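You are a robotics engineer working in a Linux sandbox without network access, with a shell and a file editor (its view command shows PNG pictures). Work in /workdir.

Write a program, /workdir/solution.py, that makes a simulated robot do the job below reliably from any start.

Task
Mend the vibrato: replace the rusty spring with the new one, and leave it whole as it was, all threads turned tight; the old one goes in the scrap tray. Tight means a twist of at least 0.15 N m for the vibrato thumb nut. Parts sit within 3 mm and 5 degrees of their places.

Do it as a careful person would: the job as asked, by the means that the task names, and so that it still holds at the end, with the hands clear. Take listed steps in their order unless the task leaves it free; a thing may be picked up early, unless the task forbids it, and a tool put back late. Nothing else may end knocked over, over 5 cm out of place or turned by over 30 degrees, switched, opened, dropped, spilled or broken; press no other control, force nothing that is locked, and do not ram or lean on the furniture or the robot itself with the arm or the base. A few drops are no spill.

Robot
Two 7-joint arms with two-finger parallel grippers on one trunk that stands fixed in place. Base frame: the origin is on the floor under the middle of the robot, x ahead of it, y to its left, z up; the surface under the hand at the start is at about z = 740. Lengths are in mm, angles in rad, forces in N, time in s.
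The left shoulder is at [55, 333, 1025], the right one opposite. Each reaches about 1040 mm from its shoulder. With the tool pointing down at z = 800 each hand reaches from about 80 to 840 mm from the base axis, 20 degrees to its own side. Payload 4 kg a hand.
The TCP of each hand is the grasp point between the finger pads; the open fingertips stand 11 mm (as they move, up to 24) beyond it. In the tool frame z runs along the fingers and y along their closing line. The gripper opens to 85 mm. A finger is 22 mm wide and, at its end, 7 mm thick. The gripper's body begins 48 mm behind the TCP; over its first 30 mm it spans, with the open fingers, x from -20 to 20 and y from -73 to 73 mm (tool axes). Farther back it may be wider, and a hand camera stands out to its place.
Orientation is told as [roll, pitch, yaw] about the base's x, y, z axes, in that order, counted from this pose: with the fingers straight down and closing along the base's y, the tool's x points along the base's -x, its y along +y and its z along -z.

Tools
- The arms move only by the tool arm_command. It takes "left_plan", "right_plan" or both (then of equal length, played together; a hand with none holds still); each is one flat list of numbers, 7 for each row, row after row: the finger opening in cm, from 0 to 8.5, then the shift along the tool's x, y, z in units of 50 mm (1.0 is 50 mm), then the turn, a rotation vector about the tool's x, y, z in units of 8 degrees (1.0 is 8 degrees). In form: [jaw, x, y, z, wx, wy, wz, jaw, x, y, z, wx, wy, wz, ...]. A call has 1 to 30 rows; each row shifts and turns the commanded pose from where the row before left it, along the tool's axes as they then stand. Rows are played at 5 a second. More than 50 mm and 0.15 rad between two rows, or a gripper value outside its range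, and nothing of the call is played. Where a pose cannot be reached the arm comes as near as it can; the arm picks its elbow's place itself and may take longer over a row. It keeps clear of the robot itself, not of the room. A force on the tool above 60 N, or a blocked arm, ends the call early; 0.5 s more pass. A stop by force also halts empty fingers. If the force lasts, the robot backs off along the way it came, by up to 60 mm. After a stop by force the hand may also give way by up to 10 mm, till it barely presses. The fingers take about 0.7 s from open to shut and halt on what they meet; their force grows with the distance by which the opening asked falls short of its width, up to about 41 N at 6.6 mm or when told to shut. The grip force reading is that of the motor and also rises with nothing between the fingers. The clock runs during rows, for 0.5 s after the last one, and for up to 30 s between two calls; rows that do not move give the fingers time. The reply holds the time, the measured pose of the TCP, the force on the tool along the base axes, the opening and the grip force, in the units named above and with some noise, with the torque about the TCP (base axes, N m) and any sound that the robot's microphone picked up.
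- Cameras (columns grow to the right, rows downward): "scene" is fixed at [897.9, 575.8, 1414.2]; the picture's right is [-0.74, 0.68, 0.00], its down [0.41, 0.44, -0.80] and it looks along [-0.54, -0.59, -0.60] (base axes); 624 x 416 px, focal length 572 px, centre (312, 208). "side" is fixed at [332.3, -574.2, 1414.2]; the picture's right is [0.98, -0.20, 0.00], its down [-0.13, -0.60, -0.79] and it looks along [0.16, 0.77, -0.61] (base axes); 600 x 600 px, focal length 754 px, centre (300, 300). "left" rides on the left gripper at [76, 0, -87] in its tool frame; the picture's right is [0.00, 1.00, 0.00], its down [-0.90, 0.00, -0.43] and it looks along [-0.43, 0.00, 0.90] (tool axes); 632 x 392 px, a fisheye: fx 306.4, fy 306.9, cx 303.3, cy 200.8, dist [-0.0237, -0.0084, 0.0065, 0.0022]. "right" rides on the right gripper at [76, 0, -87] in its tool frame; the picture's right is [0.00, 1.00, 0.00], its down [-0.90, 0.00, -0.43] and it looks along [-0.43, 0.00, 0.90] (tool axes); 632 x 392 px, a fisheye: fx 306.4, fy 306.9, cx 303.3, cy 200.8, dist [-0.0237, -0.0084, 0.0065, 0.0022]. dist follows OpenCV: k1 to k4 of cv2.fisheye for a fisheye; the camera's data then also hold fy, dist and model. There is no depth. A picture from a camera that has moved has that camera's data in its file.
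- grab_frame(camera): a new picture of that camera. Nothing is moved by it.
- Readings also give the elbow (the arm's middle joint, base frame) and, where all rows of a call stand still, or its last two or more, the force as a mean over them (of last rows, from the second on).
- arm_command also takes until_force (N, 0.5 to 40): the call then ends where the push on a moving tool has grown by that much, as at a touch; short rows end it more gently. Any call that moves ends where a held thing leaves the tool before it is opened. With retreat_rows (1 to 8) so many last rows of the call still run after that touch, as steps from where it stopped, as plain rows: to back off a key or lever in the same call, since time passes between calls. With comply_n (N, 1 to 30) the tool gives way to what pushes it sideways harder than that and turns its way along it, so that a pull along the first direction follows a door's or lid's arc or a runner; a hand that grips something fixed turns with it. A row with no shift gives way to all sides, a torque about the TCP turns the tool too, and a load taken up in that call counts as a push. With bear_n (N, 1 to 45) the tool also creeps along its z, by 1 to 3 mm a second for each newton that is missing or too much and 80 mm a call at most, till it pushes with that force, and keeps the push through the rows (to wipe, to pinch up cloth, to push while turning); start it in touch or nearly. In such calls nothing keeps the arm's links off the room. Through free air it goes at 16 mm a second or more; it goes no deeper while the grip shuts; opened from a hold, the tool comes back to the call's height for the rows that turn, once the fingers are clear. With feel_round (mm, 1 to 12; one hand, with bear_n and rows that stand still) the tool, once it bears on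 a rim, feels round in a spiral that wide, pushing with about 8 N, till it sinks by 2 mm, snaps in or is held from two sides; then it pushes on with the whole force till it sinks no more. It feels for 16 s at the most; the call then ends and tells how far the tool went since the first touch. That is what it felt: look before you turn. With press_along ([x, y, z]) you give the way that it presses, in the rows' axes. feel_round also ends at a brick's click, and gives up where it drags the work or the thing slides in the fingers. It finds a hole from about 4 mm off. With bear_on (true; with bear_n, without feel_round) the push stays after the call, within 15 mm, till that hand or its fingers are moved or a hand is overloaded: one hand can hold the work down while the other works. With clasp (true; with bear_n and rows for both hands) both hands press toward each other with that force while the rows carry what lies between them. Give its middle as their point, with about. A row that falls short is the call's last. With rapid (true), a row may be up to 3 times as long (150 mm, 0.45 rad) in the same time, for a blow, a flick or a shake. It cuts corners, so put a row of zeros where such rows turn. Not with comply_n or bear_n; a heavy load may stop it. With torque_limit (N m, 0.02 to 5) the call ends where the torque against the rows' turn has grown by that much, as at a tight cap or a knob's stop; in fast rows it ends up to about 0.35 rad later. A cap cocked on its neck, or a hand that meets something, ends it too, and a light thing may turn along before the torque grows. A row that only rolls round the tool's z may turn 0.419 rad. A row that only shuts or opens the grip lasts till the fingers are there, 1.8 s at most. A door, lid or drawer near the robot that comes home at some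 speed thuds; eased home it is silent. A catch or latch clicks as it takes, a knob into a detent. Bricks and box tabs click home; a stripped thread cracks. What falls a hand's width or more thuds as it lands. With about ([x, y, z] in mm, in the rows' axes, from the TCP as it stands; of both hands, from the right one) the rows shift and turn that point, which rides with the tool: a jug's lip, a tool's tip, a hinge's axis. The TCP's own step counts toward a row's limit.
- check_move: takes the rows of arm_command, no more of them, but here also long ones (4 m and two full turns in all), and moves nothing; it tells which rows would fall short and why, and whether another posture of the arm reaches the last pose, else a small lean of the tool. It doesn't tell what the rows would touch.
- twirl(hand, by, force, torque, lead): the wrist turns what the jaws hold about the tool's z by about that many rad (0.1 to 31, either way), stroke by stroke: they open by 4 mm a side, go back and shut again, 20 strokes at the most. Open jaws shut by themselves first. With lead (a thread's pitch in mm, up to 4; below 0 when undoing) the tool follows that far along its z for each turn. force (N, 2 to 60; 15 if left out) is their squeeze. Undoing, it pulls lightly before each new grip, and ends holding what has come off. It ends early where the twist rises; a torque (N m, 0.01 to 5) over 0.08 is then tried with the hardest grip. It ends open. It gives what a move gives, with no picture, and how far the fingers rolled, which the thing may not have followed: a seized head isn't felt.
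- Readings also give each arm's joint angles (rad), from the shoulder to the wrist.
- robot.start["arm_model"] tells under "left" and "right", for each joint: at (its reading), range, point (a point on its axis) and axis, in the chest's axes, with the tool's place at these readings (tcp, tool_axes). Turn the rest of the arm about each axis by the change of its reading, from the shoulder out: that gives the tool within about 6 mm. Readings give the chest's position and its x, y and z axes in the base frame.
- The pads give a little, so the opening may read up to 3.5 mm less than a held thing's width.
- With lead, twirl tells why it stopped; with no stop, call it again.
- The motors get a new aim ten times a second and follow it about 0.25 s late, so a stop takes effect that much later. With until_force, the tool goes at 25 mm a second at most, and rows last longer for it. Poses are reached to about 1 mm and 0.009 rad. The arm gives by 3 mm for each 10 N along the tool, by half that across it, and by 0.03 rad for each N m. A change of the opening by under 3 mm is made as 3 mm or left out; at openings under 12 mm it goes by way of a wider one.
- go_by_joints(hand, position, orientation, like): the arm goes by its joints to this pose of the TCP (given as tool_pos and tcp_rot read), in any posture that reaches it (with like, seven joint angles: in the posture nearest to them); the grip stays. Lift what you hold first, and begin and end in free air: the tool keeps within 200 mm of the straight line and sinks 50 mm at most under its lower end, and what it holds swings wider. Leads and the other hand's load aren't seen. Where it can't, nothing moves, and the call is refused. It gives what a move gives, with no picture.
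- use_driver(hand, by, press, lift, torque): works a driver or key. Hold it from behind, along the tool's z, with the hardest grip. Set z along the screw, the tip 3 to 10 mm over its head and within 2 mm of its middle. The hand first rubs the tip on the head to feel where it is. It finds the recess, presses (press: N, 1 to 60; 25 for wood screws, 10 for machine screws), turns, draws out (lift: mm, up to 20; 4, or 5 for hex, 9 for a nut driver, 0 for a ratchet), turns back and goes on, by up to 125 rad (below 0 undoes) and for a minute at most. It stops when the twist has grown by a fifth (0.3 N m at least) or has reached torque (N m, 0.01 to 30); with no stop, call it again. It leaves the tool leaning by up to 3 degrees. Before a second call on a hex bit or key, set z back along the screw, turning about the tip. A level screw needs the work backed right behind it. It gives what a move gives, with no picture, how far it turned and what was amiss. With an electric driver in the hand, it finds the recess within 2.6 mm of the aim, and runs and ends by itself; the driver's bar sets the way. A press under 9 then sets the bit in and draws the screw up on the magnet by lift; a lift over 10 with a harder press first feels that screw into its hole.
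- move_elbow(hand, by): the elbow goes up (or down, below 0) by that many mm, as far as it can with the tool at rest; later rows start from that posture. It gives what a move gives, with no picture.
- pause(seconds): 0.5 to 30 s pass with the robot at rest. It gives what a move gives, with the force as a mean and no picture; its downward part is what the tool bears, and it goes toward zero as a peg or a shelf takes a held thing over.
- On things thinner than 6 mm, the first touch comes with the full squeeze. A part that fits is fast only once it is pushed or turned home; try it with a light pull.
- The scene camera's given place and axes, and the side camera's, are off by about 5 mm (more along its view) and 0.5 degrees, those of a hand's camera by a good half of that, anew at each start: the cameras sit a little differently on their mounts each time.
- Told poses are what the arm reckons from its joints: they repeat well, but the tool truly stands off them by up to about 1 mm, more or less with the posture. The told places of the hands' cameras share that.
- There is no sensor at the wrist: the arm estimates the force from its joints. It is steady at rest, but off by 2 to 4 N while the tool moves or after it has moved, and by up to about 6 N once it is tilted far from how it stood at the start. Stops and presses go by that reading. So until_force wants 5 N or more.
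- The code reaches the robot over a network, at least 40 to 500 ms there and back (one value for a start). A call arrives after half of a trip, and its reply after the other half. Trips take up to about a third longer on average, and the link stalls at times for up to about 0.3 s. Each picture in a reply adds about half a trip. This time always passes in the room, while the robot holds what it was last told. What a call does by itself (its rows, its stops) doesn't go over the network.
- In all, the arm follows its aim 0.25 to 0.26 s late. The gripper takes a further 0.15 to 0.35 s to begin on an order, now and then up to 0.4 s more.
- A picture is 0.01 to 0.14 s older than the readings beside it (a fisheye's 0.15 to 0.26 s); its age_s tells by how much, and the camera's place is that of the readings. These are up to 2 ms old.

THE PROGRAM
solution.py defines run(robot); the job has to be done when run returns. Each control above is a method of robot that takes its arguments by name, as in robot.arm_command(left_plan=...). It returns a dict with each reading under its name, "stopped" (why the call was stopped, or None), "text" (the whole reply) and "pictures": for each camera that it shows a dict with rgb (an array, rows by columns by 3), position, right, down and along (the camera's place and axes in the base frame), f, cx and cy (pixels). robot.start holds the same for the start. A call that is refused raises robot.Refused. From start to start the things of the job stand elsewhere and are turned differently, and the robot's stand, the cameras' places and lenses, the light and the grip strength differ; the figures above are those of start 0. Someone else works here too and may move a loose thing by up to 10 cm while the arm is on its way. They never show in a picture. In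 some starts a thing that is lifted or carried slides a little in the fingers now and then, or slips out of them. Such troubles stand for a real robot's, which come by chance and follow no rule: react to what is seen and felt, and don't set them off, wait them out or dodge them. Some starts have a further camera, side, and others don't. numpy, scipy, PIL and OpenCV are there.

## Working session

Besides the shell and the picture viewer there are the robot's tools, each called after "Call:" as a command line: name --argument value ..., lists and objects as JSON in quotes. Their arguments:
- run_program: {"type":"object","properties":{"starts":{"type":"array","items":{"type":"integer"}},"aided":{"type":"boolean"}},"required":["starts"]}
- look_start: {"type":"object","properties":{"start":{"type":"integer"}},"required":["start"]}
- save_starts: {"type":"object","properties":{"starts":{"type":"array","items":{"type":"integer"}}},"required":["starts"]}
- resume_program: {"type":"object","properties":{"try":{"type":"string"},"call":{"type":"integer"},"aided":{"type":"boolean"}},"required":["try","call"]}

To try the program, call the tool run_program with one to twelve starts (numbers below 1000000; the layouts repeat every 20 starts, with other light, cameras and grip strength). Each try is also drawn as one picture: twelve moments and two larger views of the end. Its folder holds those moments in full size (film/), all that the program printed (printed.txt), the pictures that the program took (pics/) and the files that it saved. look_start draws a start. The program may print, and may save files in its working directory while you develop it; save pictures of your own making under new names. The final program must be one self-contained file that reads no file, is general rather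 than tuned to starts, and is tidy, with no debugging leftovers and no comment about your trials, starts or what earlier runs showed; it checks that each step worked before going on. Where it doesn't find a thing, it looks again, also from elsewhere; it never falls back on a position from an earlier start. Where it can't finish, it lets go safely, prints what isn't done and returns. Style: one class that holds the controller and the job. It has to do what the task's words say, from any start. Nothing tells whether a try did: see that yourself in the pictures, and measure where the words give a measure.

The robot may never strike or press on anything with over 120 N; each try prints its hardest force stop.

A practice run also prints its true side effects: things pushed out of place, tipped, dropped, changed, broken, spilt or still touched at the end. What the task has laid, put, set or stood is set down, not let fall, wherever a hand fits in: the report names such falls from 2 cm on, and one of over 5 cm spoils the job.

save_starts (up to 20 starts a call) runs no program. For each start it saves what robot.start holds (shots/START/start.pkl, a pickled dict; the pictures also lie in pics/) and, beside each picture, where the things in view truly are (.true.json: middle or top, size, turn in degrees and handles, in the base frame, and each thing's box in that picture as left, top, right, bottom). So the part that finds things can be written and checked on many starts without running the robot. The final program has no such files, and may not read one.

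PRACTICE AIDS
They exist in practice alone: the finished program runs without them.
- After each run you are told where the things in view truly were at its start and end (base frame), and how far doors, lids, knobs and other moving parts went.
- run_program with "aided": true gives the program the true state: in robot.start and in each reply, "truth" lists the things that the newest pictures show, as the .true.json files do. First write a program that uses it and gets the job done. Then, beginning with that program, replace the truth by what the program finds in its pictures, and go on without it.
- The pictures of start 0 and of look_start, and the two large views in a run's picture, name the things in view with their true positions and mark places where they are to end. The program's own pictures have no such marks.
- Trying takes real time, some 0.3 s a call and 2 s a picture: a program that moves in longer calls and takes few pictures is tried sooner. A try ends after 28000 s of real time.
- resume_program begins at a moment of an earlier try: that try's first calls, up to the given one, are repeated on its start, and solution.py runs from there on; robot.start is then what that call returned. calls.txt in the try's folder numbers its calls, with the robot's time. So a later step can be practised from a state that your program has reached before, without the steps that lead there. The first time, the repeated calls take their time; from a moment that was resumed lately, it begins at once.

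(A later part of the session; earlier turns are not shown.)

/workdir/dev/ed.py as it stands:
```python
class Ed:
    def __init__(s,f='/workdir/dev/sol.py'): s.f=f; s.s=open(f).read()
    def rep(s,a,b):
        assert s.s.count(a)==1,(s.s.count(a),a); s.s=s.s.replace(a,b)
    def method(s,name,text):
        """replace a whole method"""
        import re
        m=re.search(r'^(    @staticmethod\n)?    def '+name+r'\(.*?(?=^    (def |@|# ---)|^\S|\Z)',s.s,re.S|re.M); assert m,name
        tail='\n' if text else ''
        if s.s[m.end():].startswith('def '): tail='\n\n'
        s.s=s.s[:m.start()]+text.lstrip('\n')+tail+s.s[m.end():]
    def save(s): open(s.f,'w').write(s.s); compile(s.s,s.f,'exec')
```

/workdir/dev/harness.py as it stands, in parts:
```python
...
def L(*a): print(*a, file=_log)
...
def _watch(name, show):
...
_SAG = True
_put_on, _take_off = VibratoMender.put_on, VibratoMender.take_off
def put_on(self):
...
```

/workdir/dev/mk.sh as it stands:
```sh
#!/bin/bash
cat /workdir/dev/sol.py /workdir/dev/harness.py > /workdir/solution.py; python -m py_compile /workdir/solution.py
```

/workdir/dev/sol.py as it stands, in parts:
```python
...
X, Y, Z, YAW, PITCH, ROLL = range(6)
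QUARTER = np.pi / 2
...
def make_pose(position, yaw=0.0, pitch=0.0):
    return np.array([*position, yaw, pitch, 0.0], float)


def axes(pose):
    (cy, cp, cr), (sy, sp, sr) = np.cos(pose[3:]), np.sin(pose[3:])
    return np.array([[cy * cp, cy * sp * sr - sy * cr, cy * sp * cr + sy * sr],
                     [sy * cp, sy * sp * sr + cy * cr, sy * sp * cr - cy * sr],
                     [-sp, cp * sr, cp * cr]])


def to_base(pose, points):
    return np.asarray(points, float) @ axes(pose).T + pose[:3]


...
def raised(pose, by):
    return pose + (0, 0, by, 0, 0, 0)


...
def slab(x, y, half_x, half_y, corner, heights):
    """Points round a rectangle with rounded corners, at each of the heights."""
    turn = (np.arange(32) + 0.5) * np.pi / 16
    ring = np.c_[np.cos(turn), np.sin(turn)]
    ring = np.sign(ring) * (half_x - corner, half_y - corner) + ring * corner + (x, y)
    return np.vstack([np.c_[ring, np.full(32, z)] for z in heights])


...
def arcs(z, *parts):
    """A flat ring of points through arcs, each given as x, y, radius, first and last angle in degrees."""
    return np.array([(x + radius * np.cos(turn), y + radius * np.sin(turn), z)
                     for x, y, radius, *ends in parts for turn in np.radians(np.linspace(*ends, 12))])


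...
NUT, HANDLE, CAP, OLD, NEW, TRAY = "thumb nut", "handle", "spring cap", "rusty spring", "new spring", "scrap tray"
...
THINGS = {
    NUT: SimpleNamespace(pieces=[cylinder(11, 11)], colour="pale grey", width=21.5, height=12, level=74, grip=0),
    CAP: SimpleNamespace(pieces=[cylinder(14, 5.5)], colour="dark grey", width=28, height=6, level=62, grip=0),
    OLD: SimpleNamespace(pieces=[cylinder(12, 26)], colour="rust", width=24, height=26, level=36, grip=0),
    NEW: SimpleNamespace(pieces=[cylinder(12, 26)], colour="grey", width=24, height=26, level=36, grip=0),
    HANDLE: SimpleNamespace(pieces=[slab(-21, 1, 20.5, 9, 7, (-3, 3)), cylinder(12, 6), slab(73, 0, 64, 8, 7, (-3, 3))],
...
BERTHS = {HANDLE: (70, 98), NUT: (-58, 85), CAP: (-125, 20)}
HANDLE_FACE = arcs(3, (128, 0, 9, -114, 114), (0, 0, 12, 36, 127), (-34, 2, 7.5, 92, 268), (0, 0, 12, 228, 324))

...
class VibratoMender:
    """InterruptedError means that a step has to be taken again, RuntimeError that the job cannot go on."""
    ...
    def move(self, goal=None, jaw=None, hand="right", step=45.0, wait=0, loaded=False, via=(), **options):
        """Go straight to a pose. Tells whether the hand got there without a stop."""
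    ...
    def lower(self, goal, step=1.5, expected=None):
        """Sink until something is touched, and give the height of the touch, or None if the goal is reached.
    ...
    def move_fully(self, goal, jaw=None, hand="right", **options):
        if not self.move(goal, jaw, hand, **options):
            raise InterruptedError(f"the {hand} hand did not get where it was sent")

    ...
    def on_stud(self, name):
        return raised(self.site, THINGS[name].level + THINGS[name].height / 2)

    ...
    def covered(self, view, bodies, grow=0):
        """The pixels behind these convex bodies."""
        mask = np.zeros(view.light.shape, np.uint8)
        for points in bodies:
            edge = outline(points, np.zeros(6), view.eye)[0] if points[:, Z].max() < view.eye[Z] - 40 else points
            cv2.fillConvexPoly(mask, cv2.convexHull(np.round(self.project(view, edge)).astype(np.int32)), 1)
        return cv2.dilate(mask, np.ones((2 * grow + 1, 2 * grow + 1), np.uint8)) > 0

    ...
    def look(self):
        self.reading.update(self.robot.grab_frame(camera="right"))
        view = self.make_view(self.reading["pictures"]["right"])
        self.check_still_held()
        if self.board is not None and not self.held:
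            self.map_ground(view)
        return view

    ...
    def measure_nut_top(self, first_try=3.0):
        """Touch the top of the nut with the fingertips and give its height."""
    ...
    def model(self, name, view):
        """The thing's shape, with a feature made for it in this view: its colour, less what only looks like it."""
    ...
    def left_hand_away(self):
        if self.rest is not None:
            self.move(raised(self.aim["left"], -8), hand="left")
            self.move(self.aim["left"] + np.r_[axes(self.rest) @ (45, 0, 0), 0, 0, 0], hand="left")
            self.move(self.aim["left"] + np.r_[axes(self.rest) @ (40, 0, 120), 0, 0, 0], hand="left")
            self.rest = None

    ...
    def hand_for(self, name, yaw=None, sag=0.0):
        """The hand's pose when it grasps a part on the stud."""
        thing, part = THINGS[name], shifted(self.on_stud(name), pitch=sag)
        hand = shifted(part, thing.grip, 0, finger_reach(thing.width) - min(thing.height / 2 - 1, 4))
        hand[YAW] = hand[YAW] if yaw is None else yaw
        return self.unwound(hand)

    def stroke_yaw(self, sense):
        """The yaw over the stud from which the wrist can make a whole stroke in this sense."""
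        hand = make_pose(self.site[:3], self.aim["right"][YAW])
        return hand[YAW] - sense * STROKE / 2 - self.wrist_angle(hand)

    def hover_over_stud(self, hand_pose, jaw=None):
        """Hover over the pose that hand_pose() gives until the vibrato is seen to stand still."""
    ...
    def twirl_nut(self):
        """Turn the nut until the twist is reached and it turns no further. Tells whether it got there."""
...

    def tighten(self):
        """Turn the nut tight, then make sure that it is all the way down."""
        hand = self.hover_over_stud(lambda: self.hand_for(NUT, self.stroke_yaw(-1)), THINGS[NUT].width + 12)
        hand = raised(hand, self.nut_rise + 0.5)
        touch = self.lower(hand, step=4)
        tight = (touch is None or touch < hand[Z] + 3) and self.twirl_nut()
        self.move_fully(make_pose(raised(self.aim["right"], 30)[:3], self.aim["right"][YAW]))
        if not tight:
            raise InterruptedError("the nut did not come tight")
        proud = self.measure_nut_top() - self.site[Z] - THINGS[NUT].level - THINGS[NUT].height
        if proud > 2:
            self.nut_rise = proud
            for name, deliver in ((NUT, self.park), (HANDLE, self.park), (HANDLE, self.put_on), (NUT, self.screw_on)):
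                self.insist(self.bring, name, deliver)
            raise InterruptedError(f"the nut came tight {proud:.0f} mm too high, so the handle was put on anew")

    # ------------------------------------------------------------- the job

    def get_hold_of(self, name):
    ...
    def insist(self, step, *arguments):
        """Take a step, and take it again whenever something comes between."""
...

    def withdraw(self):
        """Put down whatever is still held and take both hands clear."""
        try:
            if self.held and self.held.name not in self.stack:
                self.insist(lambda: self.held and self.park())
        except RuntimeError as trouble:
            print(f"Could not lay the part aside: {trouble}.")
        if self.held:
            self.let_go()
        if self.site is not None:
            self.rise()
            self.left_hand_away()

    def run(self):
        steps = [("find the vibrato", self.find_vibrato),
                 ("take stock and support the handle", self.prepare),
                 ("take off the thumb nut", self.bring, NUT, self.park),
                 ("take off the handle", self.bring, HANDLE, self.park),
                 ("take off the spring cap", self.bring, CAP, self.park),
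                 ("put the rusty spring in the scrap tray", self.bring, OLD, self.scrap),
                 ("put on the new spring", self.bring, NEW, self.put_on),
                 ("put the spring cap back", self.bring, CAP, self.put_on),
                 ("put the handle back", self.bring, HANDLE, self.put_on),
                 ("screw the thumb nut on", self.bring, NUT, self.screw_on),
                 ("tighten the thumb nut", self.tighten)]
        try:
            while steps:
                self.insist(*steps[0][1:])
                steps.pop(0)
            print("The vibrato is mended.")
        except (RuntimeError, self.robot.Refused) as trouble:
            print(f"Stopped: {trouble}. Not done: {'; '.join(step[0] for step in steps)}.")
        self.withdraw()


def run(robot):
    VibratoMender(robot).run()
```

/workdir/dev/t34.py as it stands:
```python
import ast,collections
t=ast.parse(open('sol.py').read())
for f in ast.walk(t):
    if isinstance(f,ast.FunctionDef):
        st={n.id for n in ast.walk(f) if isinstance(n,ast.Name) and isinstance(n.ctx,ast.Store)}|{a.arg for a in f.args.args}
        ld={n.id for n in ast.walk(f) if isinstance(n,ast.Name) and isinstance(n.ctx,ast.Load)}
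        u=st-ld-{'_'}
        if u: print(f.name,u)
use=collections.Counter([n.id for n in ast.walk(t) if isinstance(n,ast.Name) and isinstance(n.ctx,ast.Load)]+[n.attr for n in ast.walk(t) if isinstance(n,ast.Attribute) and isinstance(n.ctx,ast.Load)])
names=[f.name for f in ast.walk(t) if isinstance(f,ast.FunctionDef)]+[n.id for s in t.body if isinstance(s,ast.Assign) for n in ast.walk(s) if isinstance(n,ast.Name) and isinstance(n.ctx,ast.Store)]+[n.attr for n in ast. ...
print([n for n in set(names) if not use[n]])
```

```bash
cd /workdir/dev; grep -B1 -A0 'fit_resting' ../runs/026_start1012/log.txt | grep -A1 inhand | cut -c1-150; cat > /tmp/e1.py <<'EOF'
from ed import Ed
e=Ed()
e.method("tighten", '''    def tighten(self):
        hand = self.hover_over_stud(lambda: self.hand_for(NUT, self.stroke_yaw(-1)), THINGS[NUT].width + 12)
        hand = raised(hand, self.nut_rise + 0.5)
        touch = self.lower(hand, step=4)
        tight = (touch is None or touch < hand[Z] + 3) and self.twirl_nut()
        self.move_fully(make_pose(raised(self.aim["right"], 30)[:3], self.aim["right"][YAW]))
        if not tight:
            raise InterruptedError("the nut did not come tight")

    def all_is_home(self):
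        """See whether the tail of the handle is in line, and feel whether the nut is all the way down."""
        self.hover_over_stud(lambda: self.hand_for(NUT, self.site[YAW] - QUARTER))
        view = self.look()
        self.model(HANDLE, view)
        tail = view.features[HANDLE][self.covered(view, [to_base(self.on_stud(HANDLE), HANDLE_TAIL)])]
        self.nut_rise = max(0.0, self.measure_nut_top() - self.on_stud(NUT)[Z] - THINGS[NUT].height / 2)
        return self.nut_rise < 2 and (tail > 50).sum() >= (tail < 50).sum() / 2
''')
e.rep('''HANDLE_FACE = arcs(''','''HANDLE_TAIL = slab(100, 0, 22, 2, 1, (3,))
HANDLE_FACE = arcs(''')
e.rep('''    def withdraw(self):
''','''    def inspect(self):
        """Check the mended vibrato. If the handle is not home, take it off and put it on once more."""
        if self.all_is_home():
            return
        print("The handle is not home, so it is put on anew.")
        for name, deliver in ((NUT, self.park), (HANDLE, self.park), (HANDLE, self.put_on), (NUT, self.screw_on)):
            self.insist(self.bring, name, deliver)
        self.insist(self.tighten)
        if not self.insist(self.all_is_home):
            raise RuntimeError("the handle still is not home")

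    def withdraw(self):
''')
e.rep('''("tighten the thumb nut", self.tighten)]''','''("tighten the thumb nut", self.tighten),
                 ("leave the handle and the nut home", self.inspect)]''')
e.save()
h=Ed('/workdir/dev/harness.py')
a=h.s.index('_put_on, _take_off ='); b=h.s.index('def run(robot)')
h.s=h.s[:a]+'''_put_on = VibratoMender.put_on
def put_on(self):
    name = self.held.name
    if name == HANDLE and getattr(self, 'sagged', None): self.sagged = False; self.left_hand_away()
    _put_on(self)
    if _SAG and name == HANDLE and not hasattr(self, 'sagged'):
        self.sagged = True; L('!! INJECTED sag')
        self.move(self.aim['left'] + np.r_[axes(self.site) @ (45, 0, 0), 0, 0, 0], hand='left')
VibratoMender.put_on = put_on
_watch('all_is_home', lambda s, a, r: '%s rise %.1f' % (r, s.nut_rise))


'''+h.s[b:]
h.save()
EOF
python - <<'EOF'
import sys; sys.path.insert(0,'.'); exec(open('/tmp/e1.py').read())
EOF
awk 'length>120 {print FILENAME": "FNR": "$0}' sol.py; python t34.py; ./mk.sh
```

```text
   > inhand old [ 0.08  0.32 -0.86] tilt 0
   > fit_resting scrap tray [406.8 -170.5 766.4 | 9.1 0.0 0.0] -> [406.3 -168.8 766.4 | 9.2 0.0 0.0] 0.89
--
   > inhand new [-0.19 -0.19  0.94] tilt 0
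   > fit_resting new spring [572.8 -103.9 778.1 | 105.5 0.2 0.2] -> [572.4 -102.4 778.1 | 105.5 0.2 0.2] 1.00
--
   > inhand new [-0.18 -0.4   0.14] tilt 0
   > fit_resting new spring [531.6 -119.8 778.9 | 90.4 0.1 0.0] -> [531.6 -118.9 778.9 | 90.4 0.1 0.0] 1.00
--
   > inhand cap [ 1.18  0.19 -0.15] tilt 1
   > fit_resting spring cap [316.2 -112.2 768.2 | 90.4 0.1 0.0] -> [316.2 -110.9 768.2 | 90.4 0.1 0.0] 1.00
--
   > inhand handle [ 2.19 -0.34 -2.16] tilt 1
   > fit_resting handle [324.5 35.8 768.3 | 90.9 0.1 0.0] -> [324.4 37.5 768.3 | 90.9 0.1 0.0] 1.00
--
   > inhand handle [ 0.37 -0.51 -0.26] tilt 0
   > fit_resting handle [324.3 38.6 768.4 | 91.0 0.1 0.2] -> [324.3 38.4 768.4 | 91.0 0.1 0.2] 1.00
--
   > inhand nut [0.24 0.39 0.14] tilt 0
   > fit_resting thumb nut [331.4 -56.2 771.9 | 90.6 0.2 0.0] -> [331.4 -56.4 771.9 | 90.6 0.2 0.0] 1.00
insist {'self'}
['__init__', 'ROLL']
```

Call:
run_program --starts '[1004,1006,1015,1016]' --aided true

```text
start 1004: the program ran to its end; ended at 575 s after 247 calls; force stops 0; side effects: none; picture: runs/027_start1004/film.png
truly, at the start (base frame, mm): spring middle [532.0, -49.0, 766.0], turned -172.0 degrees; spring cap middle [420.0, 105.0, 818.0], turned -90.0 degrees; vibrato handle middle [420.0, 153.0, 824.0], turned -90.0 degrees; vibrato thumb nut middle [420.0, 105.0, 833.0], turned -90.0 degrees; rusty spring middle [420.0, 105.0, 802.0], turned -90.0 degrees; scrap tray top [485.0, -150.0, 757.0], turned -175.0 degrees; red scrap dish middle [485.0, -150.0, 766.0], turned -175.0 degrees; spring vibrato middle [446.0, 110.0, 793.0], turned -90.0 degrees; vibrato work board middle [426.0, 135.0, 750.0], turned -90.0 degrees; vibrato leaflet middle [727.0, 82.0, 873.0], turned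 -99.0 degrees; flannel middle [715.0, 433.0, 760.0], its own corners [[710.0, 536.0, 741.0], [649.0, 426.0, 742.0], [720.0, 309.0, 754.0], [785.0, 530.0, 741.0]], 30% lying open
truly, at the end (base frame, mm): spring middle [416.0, 104.0, 802.0], turned -170.0 degrees; spring cap middle [416.0, 103.0, 818.0], turned -67.0 degrees; vibrato handle middle [416.0, 152.0, 824.0], turned -90.0 degrees; vibrato thumb nut middle [417.0, 104.0, 833.0], turned 46.0 degrees; rusty spring middle [485.0, -150.0, 770.0], turned -85.0 degrees; scrap tray top [485.0, -150.0, 757.0], turned -175.0 degrees; spring vibrato middle [443.0, 109.0, 793.0], turned -90.0 degrees; vibrato work board middle [426.0, 135.0, 750.0], turned -90.0 degrees; red scrap dish middle [485.0, -150.0, 766.0], turned -175.0 degrees; vibrato leaflet middle [727.0, 82.0, 873.0], turned -99.0 degrees; flannel middle [715.0, 433.0, 760.0], its own corners [[710.0, 536.0, 741.0], [649.0, 426.0, 742.0], [720.0, 309.0, 754.0], [785.0, 530.0, 741.0]], 30% lying open
Trying again: the spring cap slipped out of the fingers.
Trying again: the handle slipped out of the fingers.
The vibrato is mended.

start 1006: the program ran to its end; ended at 983 s after 439 calls; force stops 0; side effects: none; picture: runs/027_start1006/film.png
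truly, at the start (base frame, mm): spring middle [601.0, -85.0, 766.0], turned -21.0 degrees; spring cap middle [470.0, 105.0, 818.0], turned -90.0 degrees; vibrato handle middle [470.0, 153.0, 824.0], turned -90.0 degrees; vibrato thumb nut middle [470.0, 105.0, 833.0], turned -90.0 degrees; rusty spring middle [470.0, 105.0, 802.0], turned -90.0 degrees; scrap tray top [474.0, -117.0, 757.0], turned 168.0 degrees; red scrap dish middle [474.0, -117.0, 766.0], turned 168.0 degrees; spring vibrato middle [496.0, 110.0, 793.0], turned -90.0 degrees; vibrato work board middle [476.0, 135.0, 750.0], turned -90.0 degrees
truly, at the end (base frame, mm): spring middle [474.0, 101.0, 802.0], turned -11.0 degrees; spring cap middle [474.0, 101.0, 818.0], turned -117.0 degrees; vibrato handle middle [379.0, 184.0, 756.0], turned -88.0 degrees; vibrato thumb nut middle [387.0, 40.0, 759.0], turned -111.0 degrees; rusty spring middle [475.0, -118.0, 770.0], turned -102.0 degrees; scrap tray top [474.0, -117.0, 757.0], turned 168.0 degrees; spring vibrato middle [500.0, 107.0, 793.0], turned -88.0 degrees; vibrato work board middle [476.0, 135.0, 750.0], turned -90.0 degrees; red scrap dish middle [474.0, -117.0, 766.0], turned 168.0 degrees; flannel middle [765.0, 434.0, 760.0], its own corners [[760.0, 536.0, 741.0], [699.0, 426.0, 742.0], [770.0, 310.0, 754.0], [835.0, 530.0, 741.0]], 30% lying open
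The handle is not home, so it is put on anew.
Trying again: the thumb nut slipped out of the fingers.
Trying again: the handle is not on the stud.
Trying again: the handle has slid in the fingers, or something is in its way.
Trying again: the handle slipped out of the fingers.
Trying again: the handle is not on the stud.
Trying again: there is no room to grasp the handle.
Trying again: the right hand did not get where it was sent.
Trying again: the right hand did not get where it was sent.
Trying again: the right hand did not get where it was sent.
Trying again: the right hand did not get where it was sent.
Trying again: the right hand did not get where it was sent.
Trying again: the right hand did not get where it was sent.
Trying again: the right hand did not get where it was sent.
Trying again: the right hand did not get where it was sent.
Trying again: the right hand did not get where it was sent.
Trying again: the right hand did not get where it was sent.
Trying again: the right hand did not get where it was sent.
Stopped: too many tries went wrong. Not done: leave the handle and the nut home.
Trying again: the right hand did not get where it was sent.
Trying again: the right hand did not get where it was sent.
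Trying again: the right hand did not get where it was sent.
Trying again: the right hand did not get where it was sent.
Trying again: the right hand did not get where it was sent.
Trying again: the right hand did not get where it was sent.
Trying again: the right hand did not get where it was sent.
Trying again: the right hand did not get where it was sent.
Trying again: the right hand did not get where it was sent.
Trying again: the right hand did not get where it was sent.

start 1015: the program ran to its end; ended at 1100 s after 390 calls; force stops 0; side effects: none; picture: runs/027_start1015/film.png
truly, at the start (base frame, mm): spring middle [454.0, -160.0, 766.0], turned 165.0 degrees; spring cap middle [370.0, 55.0, 818.0], turned -90.0 degrees; vibrato handle middle [370.0, 103.0, 824.0], turned -90.0 degrees; vibrato thumb nut middle [370.0, 55.0, 833.0], turned -90.0 degrees; rusty spring middle [370.0, 55.0, 802.0], turned -90.0 degrees; scrap tray top [301.0, -150.0, 757.0], turned -90.0 degrees; spring vibrato middle [396.0, 60.0, 793.0], turned -90.0 degrees; vibrato work board middle [376.0, 85.0, 750.0], turned -90.0 degrees; red scrap dish middle [301.0, -150.0, 766.0], turned -90.0 degrees; vibrato leaflet middle [680.0, 17.0, 873.0], turned -89.0 degrees
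truly, at the end (base frame, mm): spring middle [371.0, 57.0, 802.0], turned 161.0 degrees; spring cap middle [371.0, 58.0, 818.0], turned -124.0 degrees; vibrato handle middle [373.0, 105.0, 824.0], turned -92.0 degrees; vibrato thumb nut middle [372.0, 58.0, 833.0], turned 167.0 degrees; rusty spring middle [302.0, -149.0, 770.0], turned -90.0 degrees; scrap tray top [301.0, -150.0, 757.0], turned -90.0 degrees; spring vibrato middle [398.0, 62.0, 793.0], turned -91.0 degrees; vibrato work board middle [376.0, 85.0, 750.0], turned -90.0 degrees; red scrap dish middle [301.0, -150.0, 766.0], turned -90.0 degrees; vibrato leaflet middle [680.0, 17.0, 873.0], turned -89.0 degrees; flannel middle [665.0, 383.0, 760.0], its own corners [[660.0, 486.0, 741.0], [599.0, 376.0, 742.0], [670.0, 259.0, 754.0], [735.0, 480.0, 741.0]], 30% lying open
Trying again: the tray is not where it was.
The handle is not home, so it is put on anew.
Trying again: the handle is not on the stud.
The vibrato is mended.

start 1016: the program ran to its end; ended at 1177 s after 445 calls; force stops 0; side effects: none; picture: runs/027_start1016/film.png
truly, at the start (base frame, mm): spring middle [580.0, -152.0, 766.0], turned -53.0 degrees; spring cap middle [470.0, 105.0, 818.0], turned -90.0 degrees; vibrato handle middle [470.0, 153.0, 824.0], turned -90.0 degrees; vibrato thumb nut middle [470.0, 105.0, 833.0], turned -90.0 degrees; rusty spring middle [470.0, 105.0, 802.0], turned -90.0 degrees; scrap tray top [488.0, -90.0, 757.0], turned 96.0 degrees; spring vibrato middle [496.0, 110.0, 793.0], turned -90.0 degrees; vibrato work board middle [476.0, 135.0, 750.0], turned -90.0 degrees; red scrap dish middle [488.0, -90.0, 766.0], turned 96.0 degrees; vibrato leaflet middle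 [759.0, 54.0, 873.0], turned -88.0 degrees; flannel middle [765.0, 433.0, 760.0], its own corners [[760.0, 536.0, 741.0], [699.0, 426.0, 742.0], [770.0, 309.0, 754.0], [835.0, 530.0, 741.0]], 30% lying open
truly, at the end (base frame, mm): spring middle [463.0, 103.0, 802.0], turned -147.0 degrees; spring cap middle [463.0, 103.0, 818.0], turned -119.0 degrees; vibrato handle middle [463.0, 151.0, 824.0], turned -91.0 degrees; vibrato thumb nut middle [463.0, 104.0, 833.0], turned 178.0 degrees; rusty spring middle [487.0, -90.0, 770.0], turned -84.0 degrees; scrap tray top [488.0, -90.0, 757.0], turned 96.0 degrees; spring vibrato middle [489.0, 108.0, 793.0], turned -90.0 degrees; vibrato work board middle [476.0, 135.0, 750.0], turned -90.0 degrees; red scrap dish middle [488.0, -90.0, 766.0], turned 96.0 degrees; vibrato leaflet middle [759.0, 54.0, 873.0], turned -88.0 degrees; flannel middle [765.0, 433.0, 760.0], its own corners [[760.0, 536.0, 741.0], [699.0, 426.0, 742.0], [770.0, 309.0, 754.0], [835.0, 530.0, 741.0]], 30% lying open
The handle is not home, so it is put on anew.
Trying again: the handle is not on the stud.
Trying again: the handle is not where it was a moment ago.
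Trying again: there is no room to grasp the handle.
The vibrato is mended.
```

```bash
cd /workdir/dev; grep -n '!!' ../runs/027_start1006/log.txt | cut -c1-120 | head -11; n=$(grep -n 'did not get' ../runs/027_start1006/log.txt | head -1 | cut -d: -f1); sed -n "$((n-16)),$((n+6))p" ../runs/027_start1006/log.txt | sed 's/new\[.*handle/handle/; s/nut\[.*vib/vib/' | cut -c1-290; echo; grep -n -B12 -A3 'tray is not' ../runs/027_start1015/log.txt | sed 's/new\[.*tray/tray/'| cut -c1-170
```

```text
267:!! INJECTED sag
382:!! InterruptedError bring the thumb nut slipped out of the fingers
425:!! InterruptedError bring the handle is not on the stud
486:!! InterruptedError bring the handle has slid in the fingers, or something is in its way
532:!! InterruptedError lower the handle slipped out of the fingers
550:!! InterruptedError bring the handle is not on the stud
557:!! InterruptedError plan_grasp there is no room to grasp the handle
614:!! InterruptedError bring the right hand did not get where it was sent
621:!! InterruptedError bring the right hand did not get where it was sent
628:!! InterruptedError bring the right hand did not get where it was sent
635:!! InterruptedError bring the right hand did not get where it was sent
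   > fit [511.5 151.0 813.5 | 293.4 17.2 0.0] 0.24 mount [-1.0 -1.5 3.0 | -0.1 0.1 0.0]
   > handle_on_vibrato [507.1 166.7 802.8 | 96.9 20.7 0.0]
   > plan_grasp [503.2 199.2 810.4 | 96.9 0.0 0.0] cost 3.2 jaw 29 yaw 0.00 pitch 0.36
370 t920 travel<pick_up<fetch r arm [504.1 199.1 845.3 | 96.8 0.1 0.1] F [-1.2, -0.2, -0.6] w 28.8 q7 -2.457     
371 t921 travel<pick_up<fetch r arm [503.0 198.7 836.0 | 97.0 0.0 0.1] F [-3.1, -0.1, 0.3] w 28.8 q7 -2.461     
372 LOOK look<pick_up<fetch handle[500, 211, 786] y-83 t160 vib[500, 107, 793] y-88 t0 tray[474, -117, 766] y168 t0
   > fit_resting handle [507.1 166.7 802.8 | 96.9 20.7 0.0] -> [506.9 166.0 803.1 | 96.9 20.7 0.0] 0.99
373 t922 pick_up<fetch<get_hold_of r arm [502.9 197.8 823.8 | 97.0 0.0 0.1] F [-1.2, -0.4, 0.4] w 28.8 q7 -2.464     
374 t924 lower<pick_up<fetch r arm [502.5 198.2 810.3 | 97.0 0.1 0.2] F [-3.1, -0.4, 1.5] w 28.8 q7 -2.468     
   > lower goal [503.0 198.5 810.4 | -263.1 0.0 0.0] touch None
375 t926 close_on<pick_up<fetch r arm [502.5 198.4 810.8 | 97.0 0.0 0.2] F [-3.0, -0.3, 1.5] w 14.8 q7 -2.468     
   > close_on True [-32.74  -0.    -7.71]
376 t928 pick_up<fetch<get_hold_of r arm [502.6 198.3 823.2 | 97.0 0.0 0.1] F [-1.5, 1.2, 0.1] w 14.8 q7 -2.463     
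377 check_move every row is in reach
   > free_spot [380.2 163.2 778.9 | 92.1 -20.7 0.0]
378 t930 travel<set_down<park r arm [501.7 197.7 977.1 | 96.8 -0.3 -0.1] F [-1.8, 1.0, -1.6] w 14.8 q7 -2.334  SHORT   
!! InterruptedError bring the right hand did not get where it was sent
379 LOOK look<check_grasp<put_on handle[501, 206, 946] y-83 t131 vib[500, 107, 793] y-88 t0 tray[474, -117, 766] y168 t0
   > inhand handle [ -7.09  -0.22 -23.43] tilt 131
   > fit_resting handle [505.6 165.2 969.2 | 96.8 20.4 -0.1] -> [505.6 165.2 969.2 | 96.8 20.4 -0.1] 0.00
380 check_move every row is in reach
   > free_spot [380.2 163.2 778.9 | 92.1 -20.7 0.0]
381 t932 travel<set_down<park r arm [501.7 196.1 984.4 | 96.8 -0.4 -0.3] F [-2.4, 0.7, -1.8] w 14.8 q7 -2.328  SHORT   

146-105 t237 close_on<take_off<get_hold_of r arm [372.6 58.1 822.8 | 89.7 0.0 -0.3] F [-1.8, 0.3, 0.7] w 24.1 q7 -2.395     
147-   > close_on True [ -0.17   0.   -20.54]
148-106 t240 lift_off_stud<take_off<get_hold_of r arm [372.2 58.1 875.0 | 89.7 0.0 -0.3] F [-1.4, -1.8, -0.9] w 24.1 q7 -2.4     
149-107 t243 travel<scrap<_run_code r arm [287.5 -135.6 873.4 | 89.6 0.0 -0.4] F [-1.3, 0.4, 0.8] w 24.1 q7 -2.218     
150-108 t244 travel<scrap<_run_code r arm [287.6 -135.9 821.3 | 89.6 0.1 -0.3] F [0.9, -2.6, 2.4] w 24.1 q7 -2.173     
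151-109 LOOK look<scrap<_run_code tray[301, -150, 766] y-90 t0 vib[397, 62, 793] y-90 t0
152-   > inhand old [-0.89  0.69  0.24] tilt 0
153-   > fit_resting scrap tray [288.4 -136.2 766.3 | 180.0 0.0 0.0] -> [289.1 -137.4 766.3 | 179.8 0.0 0.0] 0.25
154-110 t247 travel<look_at<find r arm [287.5 -105.6 938.2 | 89.7 0.0 -0.3] F [-1.4, -1.9, -0.8] w 24.1 q7 -2.318     
155-111 LOOK look<look_at<find tray[301, -150, 766] y-90 t0
156-   > inhand old [-1.23  0.6  -0.66] tilt 0
157-   > detect scrap tray [301.3 -149.0 766.3 | 89.9 0.0 0.0] 0.96
158:!! InterruptedError bring the tray is not where it was
159-112 t249 travel<scrap<_run_code r arm [300.8 -148.5 821.7 | 89.6 0.0 -0.4] F [-1.9, 1.0, 0.2] w 24.1 q7 -2.096     
160-113 LOOK look<scrap<_run_code tray[301, -150, 766] y-90 t0 vib[397, 62, 793] y-90 t0
161-   > inhand old [-1.33 -0.07 -0.16] tilt 0
```

```bash
cd /workdir/dev; wc -l sol.py harness.py; cat mk.sh; grep -n "    def " sol.py
```

```text
 1375 sol.py
   93 harness.py
 1468 total
#!/bin/bash
cat /workdir/dev/sol.py /workdir/dev/harness.py > /workdir/solution.py; python -m py_compile /workdir/solution.py
194:    def __init__(self, robot):
217:    def measured(self, hand="right"):
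220:    def wrist_angle(self, goal):
227:    def unwound(self, goal):
232:    def stretch(self, pose):
235:    def reachable(self, goal):
239:    def rows(start, goal, jaw, step, most=np.inf):
250:    def move(self, goal=None, jaw=None, hand="right", step=45.0, wait=0, loaded=False, via=(), **options):
278:    def check_still_held(self):
291:    def lower(self, goal, step=1.5, expected=None):
307:    def route(self, start, goal, jaw):
309:        def along(points):
327:    def travel(self, goal, jaw=None):
344:    def move_fully(self, goal, jaw=None, hand="right", **options):
348:    def rise(self):
351:    def stand_by(self, hand, jaw):
367:    def on_stud(self, name):
370:    def where(self, name):
373:    def held_pose(self, hand):
376:    def right_hand_points(self, jaw):
383:    def body(name):
389:    def boxes(pose, sizes):
394:    def distances(points, boxes):
402:    def floors(self, with_things=True):
410:    def support(self, position, with_things=True):
415:    def obstacles(self, but=None, margin=0.0):
427:    def boxes_round(self, name, pose, margin=0.0):
435:    def distance_map(self, boxes):
439:    def cells(points):
443:    def gap(self, points, boxes):
450:    def headroom(self, points, boxes):
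459:    def project(view, points, mount=None):
467:    def covered(self, view, bodies, grow=0):
475:    def make_view(self, picture, hand="right"):
516:    def look(self):
524:    def plan_view(self, view, image, height, every=1):
530:    def map_ground(self, view):
543:    def fit(self, model, pose, views, free, reaches=(8, 5, 3, 3), calibrate=False):
561:            def misses(change):
583:    def match(self, views, level, layers, boxes, pattern, allowed=True):
602:    def spot_vibrato(self, views):
604:        def pattern(block, plate):
611:    def find_vibrato(self):
625:    def survey(self):
645:    def measure_nut_top(self, first_try=3.0):
657:    def take_stock(self):
680:    def check_vibrato(self):
701:    def model(self, name, view):
718:    def resting(self, name, seen, view, yaw, pitch):
727:    def detect(self, name, view):
767:    def coils_agree(self, pose, view):
778:    def fit_resting(self, name, model, pose, view, reaches=(8, 5, 3, 3), free=(X, Y)):
799:    def handle_on_vibrato(self):
801:        def pattern(bar):
821:    def look_at(self, spot, yaw, height, beyond=30):
832:    def failures_at(self, pose):
835:    def find(self, name):
871:    def which_side_up(self, pose, view):
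883:    def grasp_pose(name, pose, yaw, tilt, room):
891:    def ways_to_hold(self, name, pose):
904:    def plan_grasp(self, name, pose):
933:    def arm_can_reach(self, goal):
941:    def close_on(self, name, pose, width=None, yaw=0.0, pitch=0.0):
953:    def let_go(self):
959:    def pick_up(self, name):
986:    def fetch(self, name):
995:    def free_spot(self, margin):
1026:    def set_down(self, hand):
1041:    def park(self):
1049:    def scrap(self):
1071:    def check_scrapped(self):
1082:    def left_hand_away(self):
1089:    def set_rest(self):
1103:    def hand_for(self, name, yaw=None, sag=0.0):
1110:    def stroke_yaw(self, sense):
1115:    def hover_over_stud(self, hand_pose, jaw=None):
1125:    def take_off(self, name):
1135:    def not_on_stud(self, name):
1141:    def lift_off_stud(self, hand):
1144:    def nut_is_free(self, hand):
1155:    def turn_nut(self, hand, sense):
1162:    def close_on_nut(self, hand):
1165:    def unscrew(self):
1184:    def check_grasp(self):
1200:    def seat_pose(self, yaw):
1206:    def feel_way_home(self, home):
1225:    def put_on(self):
1240:    def screw_on(self):
1264:    def twirl_nut(self):
1278:    def tighten(self):
1287:    def all_is_home(self):
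1298:    def get_hold_of(self, name):
1310:    def bring(self, name, deliver):
1314:    def insist(self, step, *arguments):
1323:    def prepare(self):
1327:    def inspect(self):
1338:    def withdraw(self):
1351:    def run(self):
```

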